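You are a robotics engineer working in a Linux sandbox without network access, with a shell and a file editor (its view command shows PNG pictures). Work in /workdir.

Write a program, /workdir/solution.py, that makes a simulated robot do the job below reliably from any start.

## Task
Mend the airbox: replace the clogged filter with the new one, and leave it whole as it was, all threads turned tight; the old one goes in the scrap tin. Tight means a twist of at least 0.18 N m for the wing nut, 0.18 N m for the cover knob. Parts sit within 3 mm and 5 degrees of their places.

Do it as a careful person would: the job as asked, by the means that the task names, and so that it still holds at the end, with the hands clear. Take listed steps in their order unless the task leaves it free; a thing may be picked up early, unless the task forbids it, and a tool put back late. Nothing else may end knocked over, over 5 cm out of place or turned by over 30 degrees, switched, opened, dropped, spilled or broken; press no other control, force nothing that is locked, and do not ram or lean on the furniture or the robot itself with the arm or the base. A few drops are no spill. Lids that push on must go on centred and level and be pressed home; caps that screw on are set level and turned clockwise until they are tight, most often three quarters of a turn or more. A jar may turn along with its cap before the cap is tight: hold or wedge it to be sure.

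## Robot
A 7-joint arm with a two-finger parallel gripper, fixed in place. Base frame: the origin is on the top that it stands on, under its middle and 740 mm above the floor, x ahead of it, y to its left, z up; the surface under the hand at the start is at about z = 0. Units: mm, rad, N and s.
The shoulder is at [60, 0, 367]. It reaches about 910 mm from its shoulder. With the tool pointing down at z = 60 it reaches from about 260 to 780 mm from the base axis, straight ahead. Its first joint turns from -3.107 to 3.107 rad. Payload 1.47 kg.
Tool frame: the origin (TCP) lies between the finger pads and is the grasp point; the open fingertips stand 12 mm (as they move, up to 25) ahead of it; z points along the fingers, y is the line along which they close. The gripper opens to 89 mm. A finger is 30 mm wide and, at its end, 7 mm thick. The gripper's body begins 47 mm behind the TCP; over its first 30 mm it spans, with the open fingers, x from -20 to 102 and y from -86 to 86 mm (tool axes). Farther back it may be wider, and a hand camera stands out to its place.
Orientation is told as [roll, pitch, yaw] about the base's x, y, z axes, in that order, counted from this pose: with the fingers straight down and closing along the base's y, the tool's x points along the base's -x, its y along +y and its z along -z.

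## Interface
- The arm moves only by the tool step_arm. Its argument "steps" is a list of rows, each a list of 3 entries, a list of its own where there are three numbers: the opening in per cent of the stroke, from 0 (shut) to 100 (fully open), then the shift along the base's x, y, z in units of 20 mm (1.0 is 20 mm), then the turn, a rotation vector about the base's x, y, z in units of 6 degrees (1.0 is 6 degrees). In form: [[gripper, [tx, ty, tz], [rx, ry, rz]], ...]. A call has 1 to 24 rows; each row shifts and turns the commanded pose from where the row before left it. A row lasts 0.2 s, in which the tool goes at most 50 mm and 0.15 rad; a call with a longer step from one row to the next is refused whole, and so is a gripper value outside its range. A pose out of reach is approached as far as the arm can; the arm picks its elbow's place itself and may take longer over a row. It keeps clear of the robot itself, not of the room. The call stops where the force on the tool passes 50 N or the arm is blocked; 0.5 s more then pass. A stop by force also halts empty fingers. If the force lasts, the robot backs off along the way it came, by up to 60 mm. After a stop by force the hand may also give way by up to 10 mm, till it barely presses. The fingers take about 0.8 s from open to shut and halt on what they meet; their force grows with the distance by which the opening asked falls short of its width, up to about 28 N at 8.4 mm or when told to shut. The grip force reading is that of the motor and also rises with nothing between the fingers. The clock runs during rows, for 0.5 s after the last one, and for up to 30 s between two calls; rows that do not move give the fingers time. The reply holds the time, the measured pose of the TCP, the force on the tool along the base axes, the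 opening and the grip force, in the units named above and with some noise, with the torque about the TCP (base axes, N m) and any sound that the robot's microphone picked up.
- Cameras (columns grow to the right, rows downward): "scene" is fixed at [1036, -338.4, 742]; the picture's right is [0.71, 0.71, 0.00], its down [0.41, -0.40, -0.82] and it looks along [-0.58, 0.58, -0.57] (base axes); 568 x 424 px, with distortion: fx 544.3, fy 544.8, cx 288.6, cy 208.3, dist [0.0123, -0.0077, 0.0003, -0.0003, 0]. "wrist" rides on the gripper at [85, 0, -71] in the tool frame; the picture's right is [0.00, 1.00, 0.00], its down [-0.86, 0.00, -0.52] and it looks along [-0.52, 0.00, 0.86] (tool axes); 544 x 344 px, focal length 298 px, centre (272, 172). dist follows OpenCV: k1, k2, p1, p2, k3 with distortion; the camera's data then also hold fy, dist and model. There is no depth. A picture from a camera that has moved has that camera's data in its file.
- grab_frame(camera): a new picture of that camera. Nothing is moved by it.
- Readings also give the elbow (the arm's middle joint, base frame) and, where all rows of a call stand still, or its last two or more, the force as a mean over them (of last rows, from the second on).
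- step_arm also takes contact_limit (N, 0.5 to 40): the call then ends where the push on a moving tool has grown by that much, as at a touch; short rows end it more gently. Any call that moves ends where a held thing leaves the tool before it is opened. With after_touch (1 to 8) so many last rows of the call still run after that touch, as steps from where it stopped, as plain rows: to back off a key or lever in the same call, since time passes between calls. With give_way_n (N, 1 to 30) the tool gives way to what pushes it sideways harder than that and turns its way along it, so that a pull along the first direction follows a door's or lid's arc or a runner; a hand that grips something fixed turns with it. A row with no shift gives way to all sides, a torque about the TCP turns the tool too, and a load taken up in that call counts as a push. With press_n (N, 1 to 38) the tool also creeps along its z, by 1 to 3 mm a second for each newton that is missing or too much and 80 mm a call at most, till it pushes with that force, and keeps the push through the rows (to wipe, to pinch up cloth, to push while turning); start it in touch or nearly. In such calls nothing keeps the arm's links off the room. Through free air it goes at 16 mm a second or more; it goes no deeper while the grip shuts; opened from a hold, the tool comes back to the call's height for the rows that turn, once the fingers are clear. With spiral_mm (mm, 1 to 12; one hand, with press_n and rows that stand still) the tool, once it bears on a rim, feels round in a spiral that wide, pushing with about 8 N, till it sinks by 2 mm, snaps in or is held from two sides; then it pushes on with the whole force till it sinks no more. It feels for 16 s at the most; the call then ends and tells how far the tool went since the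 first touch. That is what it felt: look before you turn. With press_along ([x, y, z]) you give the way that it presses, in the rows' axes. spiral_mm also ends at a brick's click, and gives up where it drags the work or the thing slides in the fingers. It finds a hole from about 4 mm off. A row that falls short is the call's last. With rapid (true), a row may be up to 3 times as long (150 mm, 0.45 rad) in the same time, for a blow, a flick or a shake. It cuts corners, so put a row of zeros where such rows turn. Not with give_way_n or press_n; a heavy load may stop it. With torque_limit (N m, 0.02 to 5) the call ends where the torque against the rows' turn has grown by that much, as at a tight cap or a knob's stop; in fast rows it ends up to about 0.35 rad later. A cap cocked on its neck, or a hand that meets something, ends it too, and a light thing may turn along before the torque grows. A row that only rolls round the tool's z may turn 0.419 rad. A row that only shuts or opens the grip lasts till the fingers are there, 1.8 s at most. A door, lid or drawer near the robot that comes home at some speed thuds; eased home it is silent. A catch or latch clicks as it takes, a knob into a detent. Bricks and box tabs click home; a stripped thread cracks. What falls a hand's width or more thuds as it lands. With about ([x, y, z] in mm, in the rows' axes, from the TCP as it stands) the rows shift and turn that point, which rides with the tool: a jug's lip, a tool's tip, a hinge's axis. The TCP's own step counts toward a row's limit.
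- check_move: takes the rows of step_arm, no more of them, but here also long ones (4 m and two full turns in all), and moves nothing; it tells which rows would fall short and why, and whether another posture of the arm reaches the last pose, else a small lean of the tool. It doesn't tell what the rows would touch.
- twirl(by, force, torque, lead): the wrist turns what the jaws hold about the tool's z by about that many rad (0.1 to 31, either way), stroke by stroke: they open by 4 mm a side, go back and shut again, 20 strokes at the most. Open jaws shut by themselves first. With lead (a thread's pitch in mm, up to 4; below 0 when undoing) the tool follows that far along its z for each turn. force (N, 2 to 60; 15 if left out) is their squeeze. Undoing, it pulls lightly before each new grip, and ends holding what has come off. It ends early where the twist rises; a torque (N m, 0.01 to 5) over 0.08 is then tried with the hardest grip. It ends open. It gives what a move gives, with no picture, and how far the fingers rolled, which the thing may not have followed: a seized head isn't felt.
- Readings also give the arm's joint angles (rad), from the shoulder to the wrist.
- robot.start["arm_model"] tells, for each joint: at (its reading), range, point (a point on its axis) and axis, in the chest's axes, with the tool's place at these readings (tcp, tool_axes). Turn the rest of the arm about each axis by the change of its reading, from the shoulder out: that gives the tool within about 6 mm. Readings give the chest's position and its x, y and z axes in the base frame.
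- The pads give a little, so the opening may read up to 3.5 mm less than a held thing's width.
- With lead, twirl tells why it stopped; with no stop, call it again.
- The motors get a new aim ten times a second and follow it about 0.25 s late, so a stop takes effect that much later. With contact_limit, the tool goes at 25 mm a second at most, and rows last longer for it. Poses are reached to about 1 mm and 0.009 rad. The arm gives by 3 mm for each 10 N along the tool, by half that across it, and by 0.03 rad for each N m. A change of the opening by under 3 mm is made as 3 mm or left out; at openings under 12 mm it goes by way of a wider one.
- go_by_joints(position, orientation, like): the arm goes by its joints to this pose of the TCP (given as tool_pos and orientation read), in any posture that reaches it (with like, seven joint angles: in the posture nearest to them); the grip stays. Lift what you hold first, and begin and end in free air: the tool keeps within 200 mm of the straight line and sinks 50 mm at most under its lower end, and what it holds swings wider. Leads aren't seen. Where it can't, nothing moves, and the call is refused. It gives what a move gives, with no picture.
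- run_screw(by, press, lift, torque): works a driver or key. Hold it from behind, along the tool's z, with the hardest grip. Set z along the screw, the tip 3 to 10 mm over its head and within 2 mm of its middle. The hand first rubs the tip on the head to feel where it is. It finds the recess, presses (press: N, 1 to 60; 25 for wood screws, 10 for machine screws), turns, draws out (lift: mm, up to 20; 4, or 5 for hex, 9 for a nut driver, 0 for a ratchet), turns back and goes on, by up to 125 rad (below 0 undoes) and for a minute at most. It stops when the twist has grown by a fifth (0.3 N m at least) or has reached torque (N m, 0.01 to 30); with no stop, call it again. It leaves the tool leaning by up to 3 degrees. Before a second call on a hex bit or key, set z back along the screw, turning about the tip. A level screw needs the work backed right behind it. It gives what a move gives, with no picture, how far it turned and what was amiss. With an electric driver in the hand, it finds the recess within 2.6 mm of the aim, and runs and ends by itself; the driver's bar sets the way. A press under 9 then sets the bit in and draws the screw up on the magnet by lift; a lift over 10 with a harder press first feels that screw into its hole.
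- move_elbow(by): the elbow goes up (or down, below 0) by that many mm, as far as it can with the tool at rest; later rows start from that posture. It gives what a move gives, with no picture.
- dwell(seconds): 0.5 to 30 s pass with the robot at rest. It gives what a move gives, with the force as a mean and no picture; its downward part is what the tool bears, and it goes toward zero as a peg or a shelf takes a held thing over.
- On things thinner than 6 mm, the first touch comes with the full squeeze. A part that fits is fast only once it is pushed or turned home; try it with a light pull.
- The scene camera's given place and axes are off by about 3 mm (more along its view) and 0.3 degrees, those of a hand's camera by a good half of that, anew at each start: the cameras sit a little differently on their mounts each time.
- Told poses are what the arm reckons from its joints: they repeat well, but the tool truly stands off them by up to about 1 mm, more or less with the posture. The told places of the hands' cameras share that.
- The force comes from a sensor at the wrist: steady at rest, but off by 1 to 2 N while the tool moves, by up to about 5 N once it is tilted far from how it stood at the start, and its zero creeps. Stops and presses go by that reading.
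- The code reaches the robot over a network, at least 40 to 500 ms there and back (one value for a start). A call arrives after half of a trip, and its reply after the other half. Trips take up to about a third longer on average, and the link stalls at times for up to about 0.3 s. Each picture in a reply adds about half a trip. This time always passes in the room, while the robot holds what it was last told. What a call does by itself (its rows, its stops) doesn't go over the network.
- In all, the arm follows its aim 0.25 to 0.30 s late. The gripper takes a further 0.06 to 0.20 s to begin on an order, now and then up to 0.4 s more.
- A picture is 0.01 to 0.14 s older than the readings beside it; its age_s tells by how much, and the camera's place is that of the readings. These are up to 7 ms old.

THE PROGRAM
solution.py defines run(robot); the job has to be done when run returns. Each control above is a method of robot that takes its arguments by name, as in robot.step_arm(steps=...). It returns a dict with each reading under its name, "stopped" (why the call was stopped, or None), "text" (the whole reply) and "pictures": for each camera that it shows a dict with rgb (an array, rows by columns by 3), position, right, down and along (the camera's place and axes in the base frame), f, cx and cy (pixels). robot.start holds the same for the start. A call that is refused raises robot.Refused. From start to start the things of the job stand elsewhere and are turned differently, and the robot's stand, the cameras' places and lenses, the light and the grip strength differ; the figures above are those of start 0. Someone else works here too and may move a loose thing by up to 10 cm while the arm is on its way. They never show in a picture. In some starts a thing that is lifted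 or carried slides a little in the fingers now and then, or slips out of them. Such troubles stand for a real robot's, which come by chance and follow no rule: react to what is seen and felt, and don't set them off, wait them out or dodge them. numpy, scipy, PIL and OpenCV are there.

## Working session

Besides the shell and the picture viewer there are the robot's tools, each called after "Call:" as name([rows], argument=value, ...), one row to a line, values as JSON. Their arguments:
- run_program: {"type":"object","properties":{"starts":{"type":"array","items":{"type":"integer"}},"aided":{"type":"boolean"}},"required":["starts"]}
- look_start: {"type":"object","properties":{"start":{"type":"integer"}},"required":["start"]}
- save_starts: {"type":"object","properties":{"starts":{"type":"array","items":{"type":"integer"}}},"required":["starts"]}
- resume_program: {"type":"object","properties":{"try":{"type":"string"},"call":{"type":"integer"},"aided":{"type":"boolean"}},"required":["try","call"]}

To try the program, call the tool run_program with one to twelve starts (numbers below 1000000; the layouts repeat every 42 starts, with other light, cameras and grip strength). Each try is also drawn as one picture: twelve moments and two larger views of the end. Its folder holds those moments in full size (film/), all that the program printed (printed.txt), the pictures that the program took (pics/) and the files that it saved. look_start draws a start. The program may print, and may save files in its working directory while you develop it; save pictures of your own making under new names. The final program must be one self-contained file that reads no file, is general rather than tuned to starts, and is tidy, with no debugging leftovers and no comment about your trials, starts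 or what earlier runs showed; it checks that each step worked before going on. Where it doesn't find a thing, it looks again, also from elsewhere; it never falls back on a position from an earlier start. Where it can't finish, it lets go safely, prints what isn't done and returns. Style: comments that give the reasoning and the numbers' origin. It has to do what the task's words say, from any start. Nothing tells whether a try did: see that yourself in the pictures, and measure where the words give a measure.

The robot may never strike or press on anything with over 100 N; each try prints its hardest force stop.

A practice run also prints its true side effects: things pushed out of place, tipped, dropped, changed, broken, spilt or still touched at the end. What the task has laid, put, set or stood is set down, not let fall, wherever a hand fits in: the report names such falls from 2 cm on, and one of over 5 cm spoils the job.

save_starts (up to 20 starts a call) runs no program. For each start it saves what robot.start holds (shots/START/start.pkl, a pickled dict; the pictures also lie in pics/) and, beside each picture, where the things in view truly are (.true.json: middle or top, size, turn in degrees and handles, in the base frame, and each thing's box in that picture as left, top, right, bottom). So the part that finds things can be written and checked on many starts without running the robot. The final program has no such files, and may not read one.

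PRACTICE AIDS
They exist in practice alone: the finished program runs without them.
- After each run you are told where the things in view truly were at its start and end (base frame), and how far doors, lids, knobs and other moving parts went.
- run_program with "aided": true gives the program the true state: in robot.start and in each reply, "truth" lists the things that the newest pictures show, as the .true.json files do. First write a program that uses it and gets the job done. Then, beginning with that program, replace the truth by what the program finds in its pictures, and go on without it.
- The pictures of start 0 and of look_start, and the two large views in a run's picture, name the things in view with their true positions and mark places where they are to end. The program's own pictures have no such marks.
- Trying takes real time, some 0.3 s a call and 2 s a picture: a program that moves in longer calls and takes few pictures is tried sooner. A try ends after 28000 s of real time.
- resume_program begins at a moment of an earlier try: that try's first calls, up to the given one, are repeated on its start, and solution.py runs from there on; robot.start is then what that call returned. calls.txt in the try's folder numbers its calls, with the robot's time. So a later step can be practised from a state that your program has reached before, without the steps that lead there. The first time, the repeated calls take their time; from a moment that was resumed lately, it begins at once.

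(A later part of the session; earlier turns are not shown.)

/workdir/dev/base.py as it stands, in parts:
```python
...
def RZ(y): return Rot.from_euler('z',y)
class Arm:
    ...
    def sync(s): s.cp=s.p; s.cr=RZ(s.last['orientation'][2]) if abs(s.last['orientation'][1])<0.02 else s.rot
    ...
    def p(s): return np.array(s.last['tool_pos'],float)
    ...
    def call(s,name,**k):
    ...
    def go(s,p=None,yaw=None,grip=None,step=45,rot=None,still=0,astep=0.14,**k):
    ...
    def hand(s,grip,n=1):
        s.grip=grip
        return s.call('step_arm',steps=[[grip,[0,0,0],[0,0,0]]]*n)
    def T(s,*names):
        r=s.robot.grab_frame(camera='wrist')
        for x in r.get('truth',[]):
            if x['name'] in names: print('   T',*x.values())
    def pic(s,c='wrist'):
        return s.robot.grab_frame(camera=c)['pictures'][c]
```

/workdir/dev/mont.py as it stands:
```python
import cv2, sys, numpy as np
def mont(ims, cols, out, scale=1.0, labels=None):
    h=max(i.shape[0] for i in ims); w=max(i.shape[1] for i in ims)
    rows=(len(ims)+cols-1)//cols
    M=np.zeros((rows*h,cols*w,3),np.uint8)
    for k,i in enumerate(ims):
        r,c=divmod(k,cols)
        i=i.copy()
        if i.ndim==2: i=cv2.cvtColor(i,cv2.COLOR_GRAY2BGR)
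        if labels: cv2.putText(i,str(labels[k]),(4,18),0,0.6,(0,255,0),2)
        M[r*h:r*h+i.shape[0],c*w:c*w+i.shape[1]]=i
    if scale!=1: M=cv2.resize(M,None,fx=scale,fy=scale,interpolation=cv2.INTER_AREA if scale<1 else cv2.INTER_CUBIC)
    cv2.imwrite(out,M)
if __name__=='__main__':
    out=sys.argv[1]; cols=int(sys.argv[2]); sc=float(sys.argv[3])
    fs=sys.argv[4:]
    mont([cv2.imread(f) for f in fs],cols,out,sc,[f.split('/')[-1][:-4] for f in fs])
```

```bash
cd /workdir; d=$(ls -d runs/* | tail -1); cut -c1-170 $d/printed.txt | head -14; tail -1 $d/calls.txt
```

```text
594 st  p:[480.8,240.5,214.9] o:[0.0,-0.005,1.204] F:[0.1,0.0,-0.4] T:[-0.01,0.01,0.01] w:16.7 g:28.0
   T wing nut [481.0, 240.0, 198.0] [40.0, 17.0, 19.0] -119.0 0 [189.0, 208.0]
597 st conta=4 p:[480.1,240.3,161.4] o:[0.0,-0.005,1.203] F:[0.0,0.3,0.5] T:[-0.01,0.05,0.04] w:16.7 g:28.2 stopped in row 2:TOUCH
   T wing nut [480.0, 240.0, 145.0] [40.0, 17.0, 19.0] -121.0 0 [136.0, 155.0]
600 st torqu=0.1 p:[480.0,240.4,160.4] o:[-0.003,-0.002,-1.946] F:[-3.6,-1.5,2.1] T:[-0.01,0.03,0.04] w:16.7 g:27.5
   T wing nut [480.0, 240.0, 144.0] [40.0, 17.0, 19.0] 58.0 0 [135.0, 154.0]
[-1.93, -1.236, 1.792, 1.569, -1.916, -1.365, 1.663]
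612 st torqu=0.1 p:[479.9,239.8,158.9] o:[-0.002,-0.002,-1.941] F:[-3.4,-2.2,0.1] T:[-0.02,0.05,0.02] w:16.7 g:27.9
624 st torqu=0.1 p:[480.0,239.8,157.8] o:[-0.004,-0.002,-1.944] F:[-3.5,-2.6,-0.1] T:[-0.04,0.08,0.03] w:16.4 g:28.1
636 st torqu=0.1 p:[480.0,240.2,156.6] o:[-0.002,0.002,-1.941] F:[-3.2,-1.7,-0.1] T:[-0.02,0.02,0.04] w:16.4 g:27.5
648 st torqu=0.1 p:[480.0,239.8,156.1] o:[-0.001,-0.002,-1.941] F:[-2.9,-1.7,-0.1] T:[-0.05,0.01,0.03] w:16.4 g:28.1
   T wing nut [480.0, 240.0, 142.0] [40.0, 17.0, 19.0] 56.0 0 [132.0, 151.0]
[-1.923, -1.271, 1.766, 1.578, -1.878, -1.386, 1.641]
660 st torqu=0.1 p:[480.1,240.2,155.3] o:[-0.006,0.001,-1.939] F:[-3.0,1.1,-0.1] T:[-0.05,0.0,0.04] w:16.4 g:28.1
341 736.4 s grab_frame
```

```bash
cd /workdir; cat > solution.py <<'E'
import sys,time,os; sys.path.insert(0,'/workdir/dev')
from base import *
def run(robot):
    a=Arm(robot,0); a.verbose=False; a.cp=np.array([480,240,153.4])
    y=-2.43
    for k in range(4):
        a.hand(60); a.go([480,240,155],y+1.57); a.go([480,240,155],y+3.14); a.hand(0)
        out=[]
        for i in range(21):
            r=a.go(rot=RZ(-0.15)*a.cr,still=1,astep=0.08)
            out.append(r['wrist_torque'][2])
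            if abs(r['wrist_torque'][2])>0.13: break
        print(out,r['contact_force']); a.T('wing nut','filter lid')
        if i<20: break
    a.verbose=True
    for i in range(14):
        r=a.go(rot=RZ(-0.03)*a.cr,still=1)
        if abs(r['wrist_torque'][2])>0.4: break
    a.T('wing nut','filter lid','new filter')
    a.hand(60); a.hand(0)
    out=[]
    for i in range(25):
        a.verbose=False
        r=a.go(rot=RZ(0.04)*a.cr,still=1); out.append(r['wrist_torque'][2])
    print(out); a.T('wing nut','filter lid','new filter')
E
```

```text
(no output)
```

Call:
resume_program(try="014_start0", call=340, aided=true)

```text
start 0: the program ran to its end; ended at 822 s after 70 calls; force stops 0; side effects: air nut is still touched; picture: runs/015_start0/film.png
truly, at the start (base frame, mm): new filter middle [274.0, 178.0, 23.0], turned -163.0 degrees; airbox cover middle [480.0, 240.0, 117.0], turned 0.0 degrees; cover knob middle [480.0, 240.0, 178.0], turned 0.0 degrees; air scrap top [676.0, 208.0, 4.0], turned -16.0 degrees
truly, at the end (base frame, mm): new filter middle [480.0, 239.0, 89.0], turned -163.0 degrees; filter lid middle [479.0, 240.0, 116.0], turned -1.0 degrees; stud seal middle [560.0, 80.0, 6.0], turned 0.0 degrees; airbox cover middle [431.0, 20.0, 51.0], turned 0.0 degrees; wing nut middle [480.0, 240.0, 137.0], turned -144.0 degrees; cover knob middle [560.0, 20.0, 10.0], turned 0.0 degrees; clogged filter middle [675.0, 208.0, 27.0], turned 0.0 degrees; scrap tin middle [676.0, 208.0, 14.0], turned -16.0 degrees; leaflet middle [686.0, 446.0, 133.0], turned -5.0 degrees
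[0.0, 0.01, 0.05, 0.05, 0.03, 0.0, 0.03, 0.03, -0.01, 0.05, 0.04, 0.04, 0.05, 0.05, 0.02, 0.02, 0.05, 0.1, 0.13, 0.13, 0.08] [0.2, -0.2, 0.1]
   T filter lid [479.0, 240.0, 116.0] [120.0, 120.0, 23.0] -1.0 0 [105.0, 128.0]
   T wing nut [480.0, 240.0, 137.0] [40.0, 17.0, 19.0] -139.0 0 [128.0, 147.0]
[0.01, 0.11, 0.16] [-2.2, 1.8, 0.4]
   T filter lid [479.0, 240.0, 116.0] [120.0, 120.0, 23.0] -1.0 0 [105.0, 128.0]
   T wing nut [480.0, 240.0, 137.0] [40.0, 17.0, 19.0] -142.0 0 [128.0, 147.0]
786 st  p:[479.7,240.1,154.3] o:[0.002,0.005,0.23] F:[-0.6,0.0,0.5] T:[-0.02,-0.01,0.22] w:16.7 g:27.7
787 st  p:[479.6,240.2,154.3] o:[-0.001,0.004,0.208] F:[-1.9,1.3,0.2] T:[0.02,0.03,0.23] w:16.7 g:27.7
788 st  p:[479.6,240.2,154.3] o:[0.0,0.003,0.176] F:[0.1,0.7,-0.2] T:[0.04,0.0,0.17] w:16.7 g:27.7
789 st  p:[479.6,240.2,154.3] o:[0.002,0.004,0.141] F:[0.2,-0.2,-0.1] T:[0.01,-0.01,0.25] w:16.7 g:28.0
790 st  p:[479.6,240.1,154.3] o:[0.002,0.005,0.117] F:[-0.3,0.0,0.6] T:[-0.12,0.07,0.31] w:16.7 g:28.0
791 st  p:[479.6,240.2,154.3] o:[0.0,0.002,0.084] F:[0.9,0.2,-0.1] T:[-0.09,0.11,0.39] w:16.7 g:28.2
792 st  p:[479.7,240.2,154.3] o:[0.002,0.005,0.054] F:[-1.5,2.1,-0.1] T:[-0.08,0.15,0.41] w:16.7 g:27.9
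   T new filter [480.0, 239.0, 89.0] [116.0, 116.0, 46.0] -163.0 0 [66.0, 112.0]
   T filter lid [479.0, 240.0, 116.0] [120.0, 120.0, 23.0] -1.0 0 [105.0, 128.0]
   T wing nut [480.0, 240.0, 137.0] [40.0, 17.0, 19.0] -153.0 0 [128.0, 147.0]
794 st  p:[479.8,239.8,154.6] o:[-0.005,0.0,0.043] mF:[-0.32,0.36,-0.21] T:[-0.03,0.0,0.01] w:52.7 g:0.1
795 st  p:[479.7,240.3,154.6] o:[-0.004,0.0,0.049] mF:[0.18,0.53,-0.22] T:[0.04,0.02,0.13] w:16.7 g:27.9
[-0.03, -0.01, -0.03, -0.08, -0.05, -0.13, -0.04, -0.15, -0.13, -0.13, -0.02, 0.0, -0.07, -0.03, 0.01, -0.03, -0.03, -0.06, -0.12, -0.13, -0.13, -0.14, -0.07, -0.17, -0.08]
   T new filter [480.0, 239.0, 89.0] [116.0, 116.0, 46.0] -163.0 0 [66.0, 112.0]
   T filter lid [479.0, 240.0, 116.0] [120.0, 120.0, 23.0] -1.0 0 [105.0, 128.0]
   T wing nut [480.0, 240.0, 137.0] [40.0, 17.0, 19.0] -144.0 0 [128.0, 147.0]
```

```bash
cd /workdir; tail -1 runs/015_start0/calls.txt; cat > solution.py <<'E'
import sys,time,os; sys.path.insert(0,'/workdir/dev')
from base import *
def run(robot):
    a=Arm(robot,0); a.verbose=False; a.cp=np.array([480,240,154.6])
    def nut(): return [t['yaw'] for t in a.last['truth'] if t['name']=='wing nut']
    def turn(d,n,lim):
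        for i in range(n):
            r=a.go(rot=RZ(d)*a.cr,still=1); T=[r['wrist_torque'][2]]
            for j in range(2): T.append(a.call('dwell',seconds=0.5)['wrist_torque'][2])
            print(round(np.degrees(r['orientation'][2])),*nut(),T,r['width'],[k+str(r[k]) for k in r if 'sound' in k or 'heard' in k],end='; ')
            if abs(np.median(T))>lim: break
        print()
    a.go(rot=RZ(-0.6)*a.cr,astep=0.06)
    turn(-0.05,14,0.35)
    a.hand(60); print('open',nut()); a.go(rot=RZ(0.7)*a.cr); a.hand(0); print('shut',nut())
    turn(0.04,12,1)
    print('---')
    a.go(rot=RZ(-0.7)*a.cr,astep=0.06)
    turn(-0.07,24,1.0)
    print(a.last['text'])
E
```

```text
410 821.9 s grab_frame
```

Call:
resume_program(try="015_start0", call=409, aided=true)

```text
start 0: the program ran to its end; ended at 956 s after 116 calls; force stops 0; side effects: air nut is still touched; picture: runs/016_start0/film.png
truly, at the start (base frame, mm): new filter middle [274.0, 178.0, 23.0], turned -163.0 degrees; airbox cover middle [480.0, 240.0, 117.0], turned 0.0 degrees; cover knob middle [480.0, 240.0, 178.0], turned 0.0 degrees; air scrap top [676.0, 208.0, 4.0], turned -16.0 degrees
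truly, at the end (base frame, mm): new filter middle [480.0, 239.0, 89.0], turned -163.0 degrees; filter lid middle [479.0, 240.0, 116.0], turned -1.0 degrees; stud seal middle [560.0, 80.0, 6.0], turned 0.0 degrees; airbox cover middle [431.0, 20.0, 51.0], turned 0.0 degrees; wing nut middle [480.0, 240.0, 137.0], turned 171.0 degrees; cover knob middle [560.0, 20.0, 10.0], turned 0.0 degrees; clogged filter middle [675.0, 208.0, 27.0], turned 0.0 degrees; scrap tin middle [676.0, 208.0, 14.0], turned -16.0 degrees; leaflet middle [686.0, 446.0, 133.0], turned -5.0 degrees
23 -144.0 [0.04, 0.02, -0.03] 16.4 []; 20 -144.0 [0.16, 0.0, 0.05] 16.4 []; 17 -144.0 [0.08, 0.07, 0.1] 16.7 []; 14 -144.0 [0.2, 0.11, 0.06] 16.7 []; 11 -146.0 [0.23, 0.19, 0.1] 16.7 []; 9 -148.0 [0.32, 0.22, 0.06] 16.7 []; 6 -151.0 [0.29, 0.29, 0.17] 16.7 []; 3 -153.0 [0.18, 0.12, 0.09] 16.7 []; 0 -156.0 [0.44, 0.17, 0.38] 16.7 []; 
open [-156.0]
shut [-156.0]
42 -156.0 [-0.14, 0.0, -0.05] 16.4 []; 44 -156.0 [-0.11, -0.11, -0.07] 16.7 []; 46 -155.0 [-0.13, -0.01, -0.11] 16.7 []; 49 -154.0 [-0.26, -0.05, -0.06] 16.7 []; 51 -152.0 [-0.3, -0.16, -0.09] 16.7 []; 53 -150.0 [-0.23, -0.07, -0.01] 16.7 []; 55 -148.0 [-0.23, -0.06, -0.03] 16.7 []; 58 -145.0 [-0.14, -0.05, -0.04] 16.7 []; 60 -143.0 [-0.08, 0.0, -0.1] 16.7 []; 62 -141.0 [-0.14, -0.07, -0.06] 16.7 []; 65 -138.0 [-0.12, 0.0, 0.01] 16.7 []; 67 -136.0 [-0.06, -0.02, -0.06] 16.7 []; 
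---
24 -140.0 [0.14, 0.1, 0.07] 16.4 []; 20 -141.0 [0.13, 0.08, 0.08] 16.7 []; 15 -142.0 [0.23, 0.16, 0.07] 16.7 []; 12 -146.0 [0.2, 0.14, 0.18] 16.7 []; 8 -149.0 [0.21, 0.2, 0.13] 16.7 []; 4 -153.0 [0.34, 0.16, 0.08] 16.7 []; 0 -157.0 [0.33, 0.41, 0.17] 16.7 []; -4 -160.0 [0.27, 0.42, 0.19] 17.1 []; -8 -164.0 [0.51, 0.34, 0.27] 17.1 []; -12 -167.0 [0.48, 0.57, 0.35] 17.1 []; -16 -171.0 [0.61, 0.49, 0.62] 17.7 []; -19 -175.0 [0.82, 0.61, 0.56] 17.7 []; -23 -178.0 [0.87, 0.75, 0.59] 18.0 []; -27 178.0 [0.92, 0.87, 0.74] 18.0 []; -31 174.0 [1.03, 0.86, 0.77] 18.0 []; -35 171.0 [1.06, 1.01, 0.95] 18.3 []; 
clock: 956.0
tool_pos: [479.8, 240.3, 154.5]
orientation: [0.003, -0.005, -0.616]
contact_force: [4.6, 2.2, -0.1]
mean force: [3.24, 1.88, 0.67]
wrist_torque: [0.04, 0.4, 0.95]
width: 18.0
grip_force: 28.0
joint angles: [-1.958, -1.136, 1.915, 1.573, -2.026, -1.253, 0.375]
elbow: [209.1, 234.0, 474.0]
chest position: [0.0, 0.1, 366.8]
chest axes: [[1.0, 0.0, 0.0], [0.0, 1.0, 0.0], [0.0, 0.0, 1.0]]
```

```bash
cd /workdir; d=$(ls -d runs/* | tail -1); head -5 $d/printed.txt | sed 's/\[\]//g; s/\.0 / /g'
```

```text
23 -144 [0.04, 0.02, -0.03] 16.4 ; 20 -144 [0.16, 0.0, 0.05] 16.4 ; 17 -144 [0.08, 0.07, 0.1] 16.7 ; 14 -144 [0.2, 0.11, 0.06] 16.7 ; 11 -146 [0.23, 0.19, 0.1] 16.7 ; 9 -148 [0.32, 0.22, 0.06] 16.7 ; 6 -151 [0.29, 0.29, 0.17] 16.7 ; 3 -153 [0.18, 0.12, 0.09] 16.7 ; 0 -156 [0.44, 0.17, 0.38] 16.7 ; 
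open [-156.0]
shut [-156.0]
42 -156 [-0.14, 0.0, -0.05] 16.4 ; 44 -156 [-0.11, -0.11, -0.07] 16.7 ; 46 -155 [-0.13, -0.01, -0.11] 16.7 ; 49 -154 [-0.26, -0.05, -0.06] 16.7 ; 51 -152 [-0.3, -0.16, -0.09] 16.7 ; 53 -150 [-0.23, -0.07, -0.01] 16.7 ; 55 -148 [-0.23, -0.06, -0.03] 16.7 ; 58 -145 [-0.14, -0.05, -0.04] 16.7 ; 60 -143 [-0.08, 0.0, -0.1] 16.7 ; 62 -141 [-0.14, -0.07, -0.06] 16.7 ; 65 -138 [-0.12, 0.0, 0.01] 16.7 ; 67 -136 [-0.06, -0.02, -0.06] 16.7 ; 
---
```

```bash
cd /workdir; tail -1 runs/016_start0/calls.txt
cat > solution.py <<'E'
import sys,time,os; sys.path.insert(0,'/workdir/dev')
from base import *
def run(robot):
    a=Arm(robot,60); a.verbose=False; a.cp=np.array([480,240,154.6])
    def tr(n): return [t['yaw'] for t in a.last['truth'] if t['name']==n]
    def go(p,y=None,**k):
        r=a.go(p,y,**k)
        if np.linalg.norm(a.p-a.cp)>1.2: print('resync',a.p-a.cp); a.sync(); r=a.go(p,y,**k)
        return r
    a.hand(60); go([480,240,240]); a.hand(40)
    go([560,80,240],0); go([560,80,28]); a.hand(0); go([560,80,240]); go([480,240,240],-0.16); go([480,240,215]); a.T('stud seal'); a.verbose=True
    a.go([480,240,160],contact_limit=4); a.T('stud seal'); a.hand(40); a.verbose=False
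    go([480,240,240]); a.T('stud seal'); go([431,20,240],0,grip=70); go([431,20,117.3]); a.hand(0); go([431,20,330]); go([480,240,330]); a.T('airbox cover'); a.verbose=True
    go([480,240,215],step=20); a.pic(); a.go([480,240,175],contact_limit=4); a.T('airbox cover'); a.hand(70); a.verbose=False
    go([480,240,250]); a.T('airbox cover'); go([560,20,250],grip=60); go([560,20,27]); a.hand(0); go([560,20,240]); go([480,240,240],1.2); a.verbose=True; go([480,240,215]); a.T('cover knob')
    a.go([480,240,190],contact_limit=4); a.T('cover knob')
    z=a.p[2]-1
    for i in range(16):
        a.verbose=False
        if i:
            a.hand(52); a.go([480,240,z],0); a.go([480,240,z],1.2); a.hand(0)
        a.verbose=i%3==0
        z-=0.5
        r=a.go([480,240,z],1.2-np.pi+1e-4,torque_limit=0.2,astep=0.25)
        if r['stopped']: break
    a.verbose=False
    print(i,r['text']); a.T('cover knob')
    for i in range(20):
        r=a.go(rot=RZ(-0.05)*a.cr)
        print(round(np.degrees(r['orientation'][2])),*tr('cover knob'),*tr('airbox cover'),r['wrist_torque'][2],r['width'],end='; ')
        if r['wrist_torque'][2]>0.9: break
    a.T('cover knob','airbox cover')
E
```

```text
525 956.0 s dwell
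```

Call:
resume_program(try="016_start0", call=525, aided=true)

```text
start 0: the program ran to its end; ended at 1173 s after 125 calls; force stops 0; side effects: air knob is still touched; picture: runs/017_start0/film.png
truly, at the start (base frame, mm): new filter middle [274.0, 178.0, 23.0], turned -163.0 degrees; airbox cover middle [480.0, 240.0, 117.0], turned 0.0 degrees; cover knob middle [480.0, 240.0, 178.0], turned 0.0 degrees; air scrap top [676.0, 208.0, 4.0], turned -16.0 degrees
truly, at the end (base frame, mm): airbox cover middle [481.0, 240.0, 117.0], turned 2.0 degrees; cover knob middle [480.0, 240.0, 178.0], turned 34.0 degrees; clogged filter middle [675.0, 208.0, 27.0], turned 0.0 degrees; scrap tin middle [676.0, 208.0, 14.0], turned -16.0 degrees; leaflet middle [686.0, 446.0, 133.0], turned -5.0 degrees; rocker arm middle [780.0, 48.0, 7.0], turned -12.0 degrees
[140.0, 140.0, 103.0] 2.0 0 [66.0, 169.0]
resync [ 0.5  0.4 -1.5]
resync [-1.3 -0.3  1.3]
1004 st  p:[481.1,239.3,214.7] o:[-0.002,0.0,1.197] F:[0.3,0.1,-0.3] T:[-0.01,0.02,0.01] w:34.4 g:27.5
resync [ 1.1 -0.7 -0.3]
1005 st  p:[479.7,240.2,214.8] o:[-0.003,0.002,1.197] F:[0.2,0.1,-0.3] T:[-0.02,0.01,0.0] w:34.4 g:28.0
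   T cover knob [480.0, 240.0, 197.0] [34.0, 34.0, 19.0] 70.0 1 [187.0, 206.0]
1007 st conta=4 p:[479.8,239.7,202.6] o:[-0.002,0.002,1.197] F:[0.5,0.5,0.6] T:[-0.02,0.01,0.02] w:34.4 g:26.9 stopped in row 1:TOUCH
   T cover knob [480.0, 240.0, 184.0] [34.0, 34.0, 19.0] 70.0 0 [175.0, 194.0]
1010 st torqu=0.2 p:[480.0,240.9,202.0] o:[0.0,0.005,-1.941] F:[2.6,1.3,1.0] T:[-0.03,0.04,0.03] w:34.4 g:27.0
1047 st torqu=0.2 p:[480.1,240.7,200.6] o:[0.0,0.0,-1.941] F:[3.9,1.5,-0.1] T:[-0.05,0.06,0.03] w:34.4 g:28.1
1083 st torqu=0.2 p:[480.2,241.3,200.6] o:[0.002,0.007,-1.937] F:[3.1,2.3,-0.3] T:[0.0,0.0,0.04] w:34.4 g:27.7
1119 st torqu=0.2 p:[480.2,240.6,200.8] o:[0.003,0.003,-1.941] F:[3.9,2.2,-0.1] T:[-0.03,-0.03,0.06] w:34.4 g:28.3
1154 st torqu=0.2 p:[479.9,239.7,201.3] o:[0.005,-0.002,1.087] F:[1.5,-0.3,-0.3] T:[0.13,0.26,-0.1] w:33.2 g:25.8 stopped in row 2:the torque grew by the amount asked; the commanded pose is now the measured one
12 clock: 1153.6
tool_pos: [479.9, 239.7, 201.3]
orientation: [0.005, -0.002, 1.087]
contact_force: [1.5, -0.3, -0.3]
wrist_torque: [0.13, 0.26, -0.1]
width: 33.2
grip_force: 25.8
joint angles: [-2.086, -0.88, 2.19, 1.487, -2.386, -1.171, -1.114]
elbow: [218.0, 192.0, 529.9]
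joints allow a turn about the tool's z of: [4.363, -2.269]
chest position: [0.0, 0.1, 366.8]
chest axes: [[1.0, 0.0, 0.0], [0.0, 1.0, 0.0], [0.0, 0.0, 1.0]]
stopped in row 2: the torque grew by the amount asked; the commanded pose is now the measured one
   T cover knob [480.0, 240.0, 178.0] [34.0, 34.0, 19.0] 47.0 0 [169.0, 188.0]
60 46.0 2.0 0.38 33.2; 58 44.0 2.0 0.37 33.2; 55 42.0 2.0 0.38 33.2; 52 39.0 2.0 0.45 33.5; 49 37.0 2.0 0.55 33.5; 46 37.0 2.0 0.43 34.1; 43 36.0 2.0 0.35 34.1; 40 36.0 2.0 0.19 34.4; 38 36.0 2.0 0.36 34.4; 35 36.0 2.0 0.28 34.4; 32 36.0 2.0 0.18 34.4; 29 36.0 2.0 0.09 34.1; 26 36.0 2.0 0.15 34.1; 23 36.0 2.0 0.21 33.5; 21 36.0 2.0 0.37 33.2; 18 35.0 2.0 0.54 33.5; 15 35.0 2.0 0.49 34.1; 12 35.0 2.0 0.39 34.1; 9 35.0 2.0 0.39 34.4; 6 35.0 2.0 0.32 34.4;    T airbox cover [481.0, 240.0, 117.0] [140.0, 140.0, 103.0] 2.0 0 [66.0, 169.0]
   T cover knob [480.0, 240.0, 178.0] [34.0, 34.0, 19.0] 34.0 0 [169.0, 188.0]
```

```bash
cd /workdir; d=$(ls -d runs/* | tail -1); head -14 $d/printed.txt | cut -c1-170; python3 dev/mont.py /tmp/a.png 3 1.0 $(ls $d/pics/*wrist.png | tail -11 | sed -n '1p;3p;4p;5p;7p;8p')
```

```text
   T stud seal [480.0, 239.0, 194.0] [15.0, 15.0, 12.0] -9.0 1 [188.0, 200.0]
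971 st conta=4 p:[480.0,240.1,204.4] o:[0.002,0.004,-0.185] F:[0.4,0.3,-0.3] T:[-0.05,0.04,0.01] w:14.9 g:27.9 stopped in row 1:TOUCH
   T stud seal [480.0, 240.0, 184.0] [15.0, 15.0, 12.0] -9.0 1 [177.0, 190.0]
972 st  p:[480.0,240.3,204.4] o:[0.002,0.004,-0.185] mF:[0.21,0.26,-0.17] T:[-0.01,0.0,0.01] w:36.0 g:0.0
   T stud seal [480.0, 240.0, 146.0] [15.0, 15.0, 12.0] 0.0 0 [140.0, 152.0]
resync [-1.1 -0.1  0.5]
   T airbox cover [481.0, 241.0, 263.0] [140.0, 140.0, 103.0] 0.0 0 [212.0, 315.0]
986 st  p:[480.5,239.5,214.7] o:[0.0,0.002,-0.028] F:[0.3,0.2,-1.3] T:[-0.03,0.04,0.0] w:40.0 g:27.6
988 st conta=4 p:[480.1,240.1,187.2] o:[0.0,0.004,-0.028] F:[-0.4,1.0,-1.3] T:[-0.01,0.05,0.0] w:40.0 g:28.1 stopped in row 1:TOUCH
   T airbox cover [481.0, 240.0, 120.0] [140.0, 140.0, 103.0] 2.0 0 [69.0, 172.0]
990 st  p:[481.2,240.1,187.3] o:[0.0,0.004,-0.026] mF:[0.08,0.3,-0.34] T:[-0.04,0.03,0.01] w:62.3 g:0.1
resync [ 0.9 -0.2  1.1]
   T airbox cover [481.0, 240.0, 117.0] [140.0, 140.0, 103.0] 2.0 0 [66.0, 169.0]
resync [ 0.5  0.4 -1.5]
```

View /tmp/a.png

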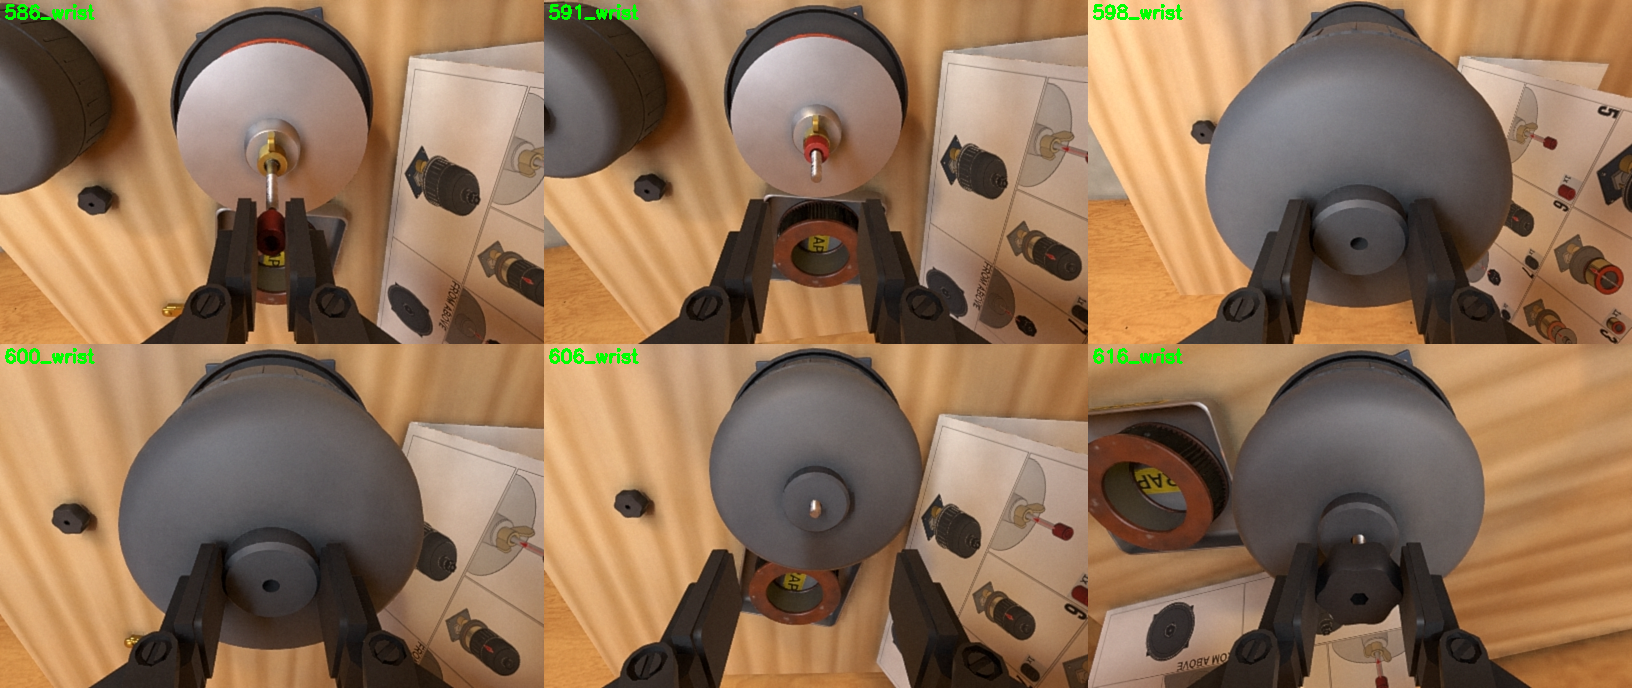

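```bash
cd /workdir
cat > solution.py <<'E'
import sys,time,os; sys.path.insert(0,'/workdir/dev')
from base import *
def run(robot):
    a=Arm(robot,60); a.verbose=False
    def s(t): r=a.last; print(t,r['clock'],r['tool_pos'],r['joint angles'],r['elbow'],[l[:150] for l in r['text'].split('\n') if 'reach' in l or 'stopped' in l or 'elbow ' in l])
    s('start')
    a.call('move_elbow',by=200); s('up')
    a.go([480,240,300],-1.05); s('box')
    a.call('move_elbow',by=200); s('up')
    a.go([480,240,230],-1.05); s('box')
    for k in range(3):
        a.call('step_arm',steps=[[60,[0,0,0],[0,0,-3.75]]]*8+[[60,[0,0,0],[0,0,3.75]]]*8); s('stroke')
    a.go([450,20,250],-1.5); s('park')
    a.go([450,20,30],-1.5); s('park')
    a.go([450,20,250],-1.5); s('park')
    a.go([480,240,230],-1.05); s('box')
    a.go([300,0,250],-1.5); s('near')
    a.go([300,0,30],-1.5); s('near')
    a.go([300,0,250],-1.5); s('near')
    a.go([480,240,230],-1.05); s('box')
    a.call('move_elbow',by=200); s('up')
    a.go([480,240,300],-1.05); s('box')
    a.call('go_by_joints',position=[480,240,300],orientation=[0,0,-1.05],like=[0.52,0.05,0,2.0,0,1.05,-1.57]); s('joints'); a.sync()
    a.go([480,240,230],-1.05); s('box')
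    a.go([450,20,250],-1.5); s('park')
    a.go([450,20,30],-1.5); s('park')
    a.go([450,20,250],-1.5); s('park')
    a.go([300,0,250],-1.5); s('near')
    a.go([300,0,30],-1.5); s('near')
    a.go([300,0,250],-1.5); s('near')
    a.go([480,240,230],-1.05); s('box')
    a.go([480,240,230],0.1); s('box')
    for k in range(3):
        a.call('step_arm',steps=[[60,[0,0,0],[0,0,-3.75]]]*14); s('stroke')
        a.call('step_arm',steps=[[60,[0,0,0],[0,0,3.75]]]*14); s('stroke')
    print(robot.check_move(steps=[[60,[20,0,-8],[0,0,0]]]))
E
```

```text
(no output)
```

Call:
run_program(starts=[0], aided=true)

```text
start 0: the program ran to its end; ended at 77 s after 34 calls; force stops 0; side effects: none; picture: runs/018_start0/film.png
truly, at the start (base frame, mm): new filter middle [274.0, 178.0, 23.0], turned -163.0 degrees; airbox cover middle [480.0, 240.0, 117.0], turned 0.0 degrees; cover knob middle [480.0, 240.0, 178.0], turned 0.0 degrees; air scrap top [676.0, 208.0, 4.0], turned -16.0 degrees
truly, at the end (base frame, mm): new filter middle [274.0, 178.0, 23.0], turned -163.0 degrees; airbox cover middle [480.0, 240.0, 117.0], turned 0.0 degrees; cover knob middle [480.0, 240.0, 178.0], turned 0.0 degrees; air scrap top [676.0, 208.0, 4.0], turned -16.0 degrees; scrap tin middle [676.0, 208.0, 14.0], turned -16.0 degrees; leaflet middle [686.0, 446.0, 133.0], turned -5.0 degrees; rocker arm middle [780.0, 48.0, 7.0], turned -12.0 degrees
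-0.194, 2.457, -0.04, 0.841, -1.56] [64.9, -9.0, 665.0] []
near 45.5 [299.3, 0.2, 249.7] [0.188, -0.798, -0.199, 2.911, -0.166, 1.018, -1.508] [-108.9, -43.1, 607.9] []
near 47.4 [300.7, -0.1, 30.5] [-0.082, 0.335, 0.199, 2.962, 0.424, -0.162, -1.955] [204.9, -2.1, 626.9] []
near 49.8 [299.2, -0.6, 249.9] [0.325, -0.819, -0.346, 2.901, -0.286, 1.044, -1.412] [-104.9, -73.9, 603.0] []
box 52.6 [480.2, 239.2, 229.6] [0.716, 0.175, -0.206, 2.128, 0.051, 0.848, -1.614] [143.9, 59.1, 646.8] []
box 56.1 [480.1, 240.0, 229.5] [0.597, 0.169, -0.082, 2.133, 0.023, 0.841, -2.738] [145.9, 53.1, 646.9] []
stroke 59.5 [480.3, 239.8, 229.7] [1.112, 0.202, -0.614, 2.133, 0.155, 0.845, 2.662] [132.1, 77.0, 645.1] []
stroke 63.0 [479.8, 240.4, 229.4] [0.583, 0.168, -0.066, 2.135, 0.017, 0.836, -2.74] [146.0, 52.0, 647.0] []
stroke 66.5 [479.7, 240.4, 229.7] [1.098, 0.202, -0.599, 2.131, 0.154, 0.846, 2.665] [132.0, 76.7, 644.8] []
stroke 69.9 [479.9, 240.2, 229.9] [0.572, 0.168, -0.056, 2.133, 0.014, 0.84, -2.737] [145.8, 51.9, 647.0] []
stroke 73.4 [479.2, 240.2, 229.5] [1.094, 0.201, -0.593, 2.133, 0.15, 0.848, 2.667] [132.1, 76.0, 645.9] []
stroke 77.0 [479.6, 240.4, 229.6] [0.555, 0.168, -0.035, 2.135, 0.005, 0.84, -2.73] [145.9, 51.1, 646.9] []
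{'stopped': None, 'text': 'would fall short: row 1 (row 1: the arm is stretched; short by 146.0 mm and 0.0 rad; no clear posture reaches the last pose from here)', 'would fall short': 'row 1 (row 1: the arm is stretched; short by 146.0 mm and 0.0 rad; no clear posture reaches the last pose from here)', 'truth': [{'name': 'new filter', 'centre': [274.0, 178.0, 23.0], 'size': [116.0, 116.0, 46.0], 'yaw': -163.0, 'tilt': 0, 'foot_top_z': [0.0, 46.0]}, {'name': 'airbox cover', 'centre': [480.0, 240.0, 117.0], 'size': [140.0, 140.0, 103.0], 'yaw': 0.0, 'tilt': 0, 'foot_top_z': [66.0, 169.0]}, {'name': 'cover knob', 'centre': [480.0, 240.0, 178.0], 'size': [34.0, 34.0, 19.0], 'yaw': 0.0, 'tilt': 0, 'foot_top_z': [169.0, 188.0]}, {'name': 'air scrap', 'top': [676.0, 208.0, 4.0], 'size': [144.0, 144.0], 'yaw': -16.0}, {'name': 'scrap tin', 'centre': [676.0, 208.0, 14.0], 'size': [150.0, 150.0, 28.0], 'yaw': -16.0, 'tilt': 0, 'foot_top_z': [0.0, 28.0]}, {'name': 'leaflet', 'centre': [686.0, 446.0, 133.0], 'size': [420.0, 193.0, 265.0], 'yaw': -5.0, 'tilt': 0, 'foot_top_z': [0.0, 265.0]}, {'name': 'rocker arm', 'centre': [780.0, 48.0, 7.0], 'size': [18.0, 66.0, 15.0], 'yaw': -12.0, 'tilt': 0, 'foot_top_z': [0.0, 15.0]}], 'pictures': {}}
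```

```bash
cd /workdir; d=$(ls -d runs/* | tail -1); head -14 $d/printed.txt | cut -c1-200
```

```text
start 0.0 [366.4, 138.1, 386.4] [1.154, -0.6, -0.572, 2.316, -0.319, 1.358, -2.407] [34.3, -129.8, 633.9] []
up 1.3 [366.4, 138.2, 386.1] [0.658, -0.496, -0.19, 2.328, -0.094, 1.304, -2.627] [-7.9, -65.0, 649.0] ['out of reach, approached as far as the arm can: row 1']
box 3.6 [480.0, 239.5, 299.7] [0.597, 0.073, -0.082, 2.037, 0.009, 1.033, -1.576] [123.0, 38.0, 655.0] []
up 4.5 [480.1, 239.7, 299.7] [0.599, 0.072, -0.082, 2.037, 0.009, 1.031, -1.578] [122.9, 38.0, 656.1] ['out of reach, approached as far as the arm can: row 1']
box 5.6 [480.3, 240.2, 231.1] [0.588, 0.168, -0.072, 2.131, 0.019, 0.843, -1.585] [146.1, 52.2, 647.0] []
stroke 9.4 [480.0, 240.1, 229.9] [0.56, 0.166, -0.042, 2.135, 0.009, 0.84, -1.585] [145.9, 51.3, 647.1] []
stroke 13.3 [479.9, 239.6, 229.8] [0.524, 0.164, -0.005, 2.138, -0.003, 0.836, -1.578] [145.9, 50.0, 647.2] []
stroke 17.1 [480.6, 239.2, 230.4] [0.595, 0.168, -0.082, 2.133, 0.023, 0.841, -1.592] [145.0, 53.0, 646.9] []
park 19.6 [450.3, 20.1, 249.9] [0.342, -0.161, -0.286, 2.445, -0.061, 0.853, -1.543] [68.1, -13.0, 663.9] []
park 22.0 [449.5, 19.7, 30.1] [0.208, 0.487, -0.105, 2.489, 0.283, 0.176, -1.805] [239.9, 31.8, 602.0] []
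park 23.7 [449.5, 19.2, 250.9] [0.328, -0.168, -0.274, 2.45, -0.061, 0.852, -1.546] [65.0, -13.1, 664.2] []
box 25.3 [479.6, 240.0, 230.3] [0.548, 0.168, -0.028, 2.129, 0.003, 0.848, -1.58] [147.1, 50.9, 647.0] []
near 27.6 [299.6, -0.1, 250.4] [0.272, -0.806, -0.283, 2.902, -0.239, 1.035, -1.449] [-106.0, -62.0, 606.0] []
near 29.8 [300.1, 0.4, 30.6] [-0.12, 0.349, 0.298, 2.943, 0.661, -0.173, -2.14] [207.9, -2.0, 625.0] []
```

```bash
cd /workdir
cat > dev/ds.py <<'E'
import json,cv2,numpy as np,pickle,glob,os
def load(png):
    d=json.load(open(png[:-4]+'.json')); d={k:(np.array(v) if isinstance(v,list) else v) for k,v in d.items()}
    d['rgb']=cv2.imread(png)[:,:,::-1].copy(); return d
def shot(i): return pickle.load(open(f'/workdir/shots/{i}/start.pkl','rb'))
def truth(i):
    t={}
    for c in ('scene','wrist'):
        for x in json.load(open(f'/workdir/shots/{i}/pics/000_{c}.true.json'))['things']: t[x['name']]=x
    return t
E
python3 - <<'E'
import sys; sys.path.insert(0,'dev')
from ds import *; from mont import *
def ortho(c,z,x0,x1,y0,y1,s):
    X,Y=np.meshgrid(np.arange(x0,x1,s),np.arange(y1,y0,-s))
    P=np.stack([X,Y,0*X+z],-1)-c['position']
    d=P@c['along']; u=c['cx']+c['f']*(P@c['right'])/d; v=c['cy']+c['f']*(P@c['down'])/d
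    u[d<1]=-9
    im=cv2.remap(c['rgb'][:,:,::-1].copy(),u.astype('f4'),v.astype('f4'),1)
    for x in range(-1000,1100,100):
        cv2.line(im,(int((x-x0)/s),0),(int((x-x0)/s),999),(0,255,0) if x==0 else (255,255,255),1)
        cv2.line(im,(0,int((y1-x)/s)),(999,int((y1-x)/s)),(0,255,0) if x==0 else (255,255,255),1)
    return im
ims=[ortho(shot(i)['pictures']['scene'],100,-300,400,-300,400,1.75) for i in (0,10,21,14)]
ims+=[ortho(shot(i)['pictures']['scene'],0,-100,1100,-500,700,3) for i in (19,14,21,20)]
mont(ims,4,'/tmp/a.png')
E
```

```text
(no output)
```

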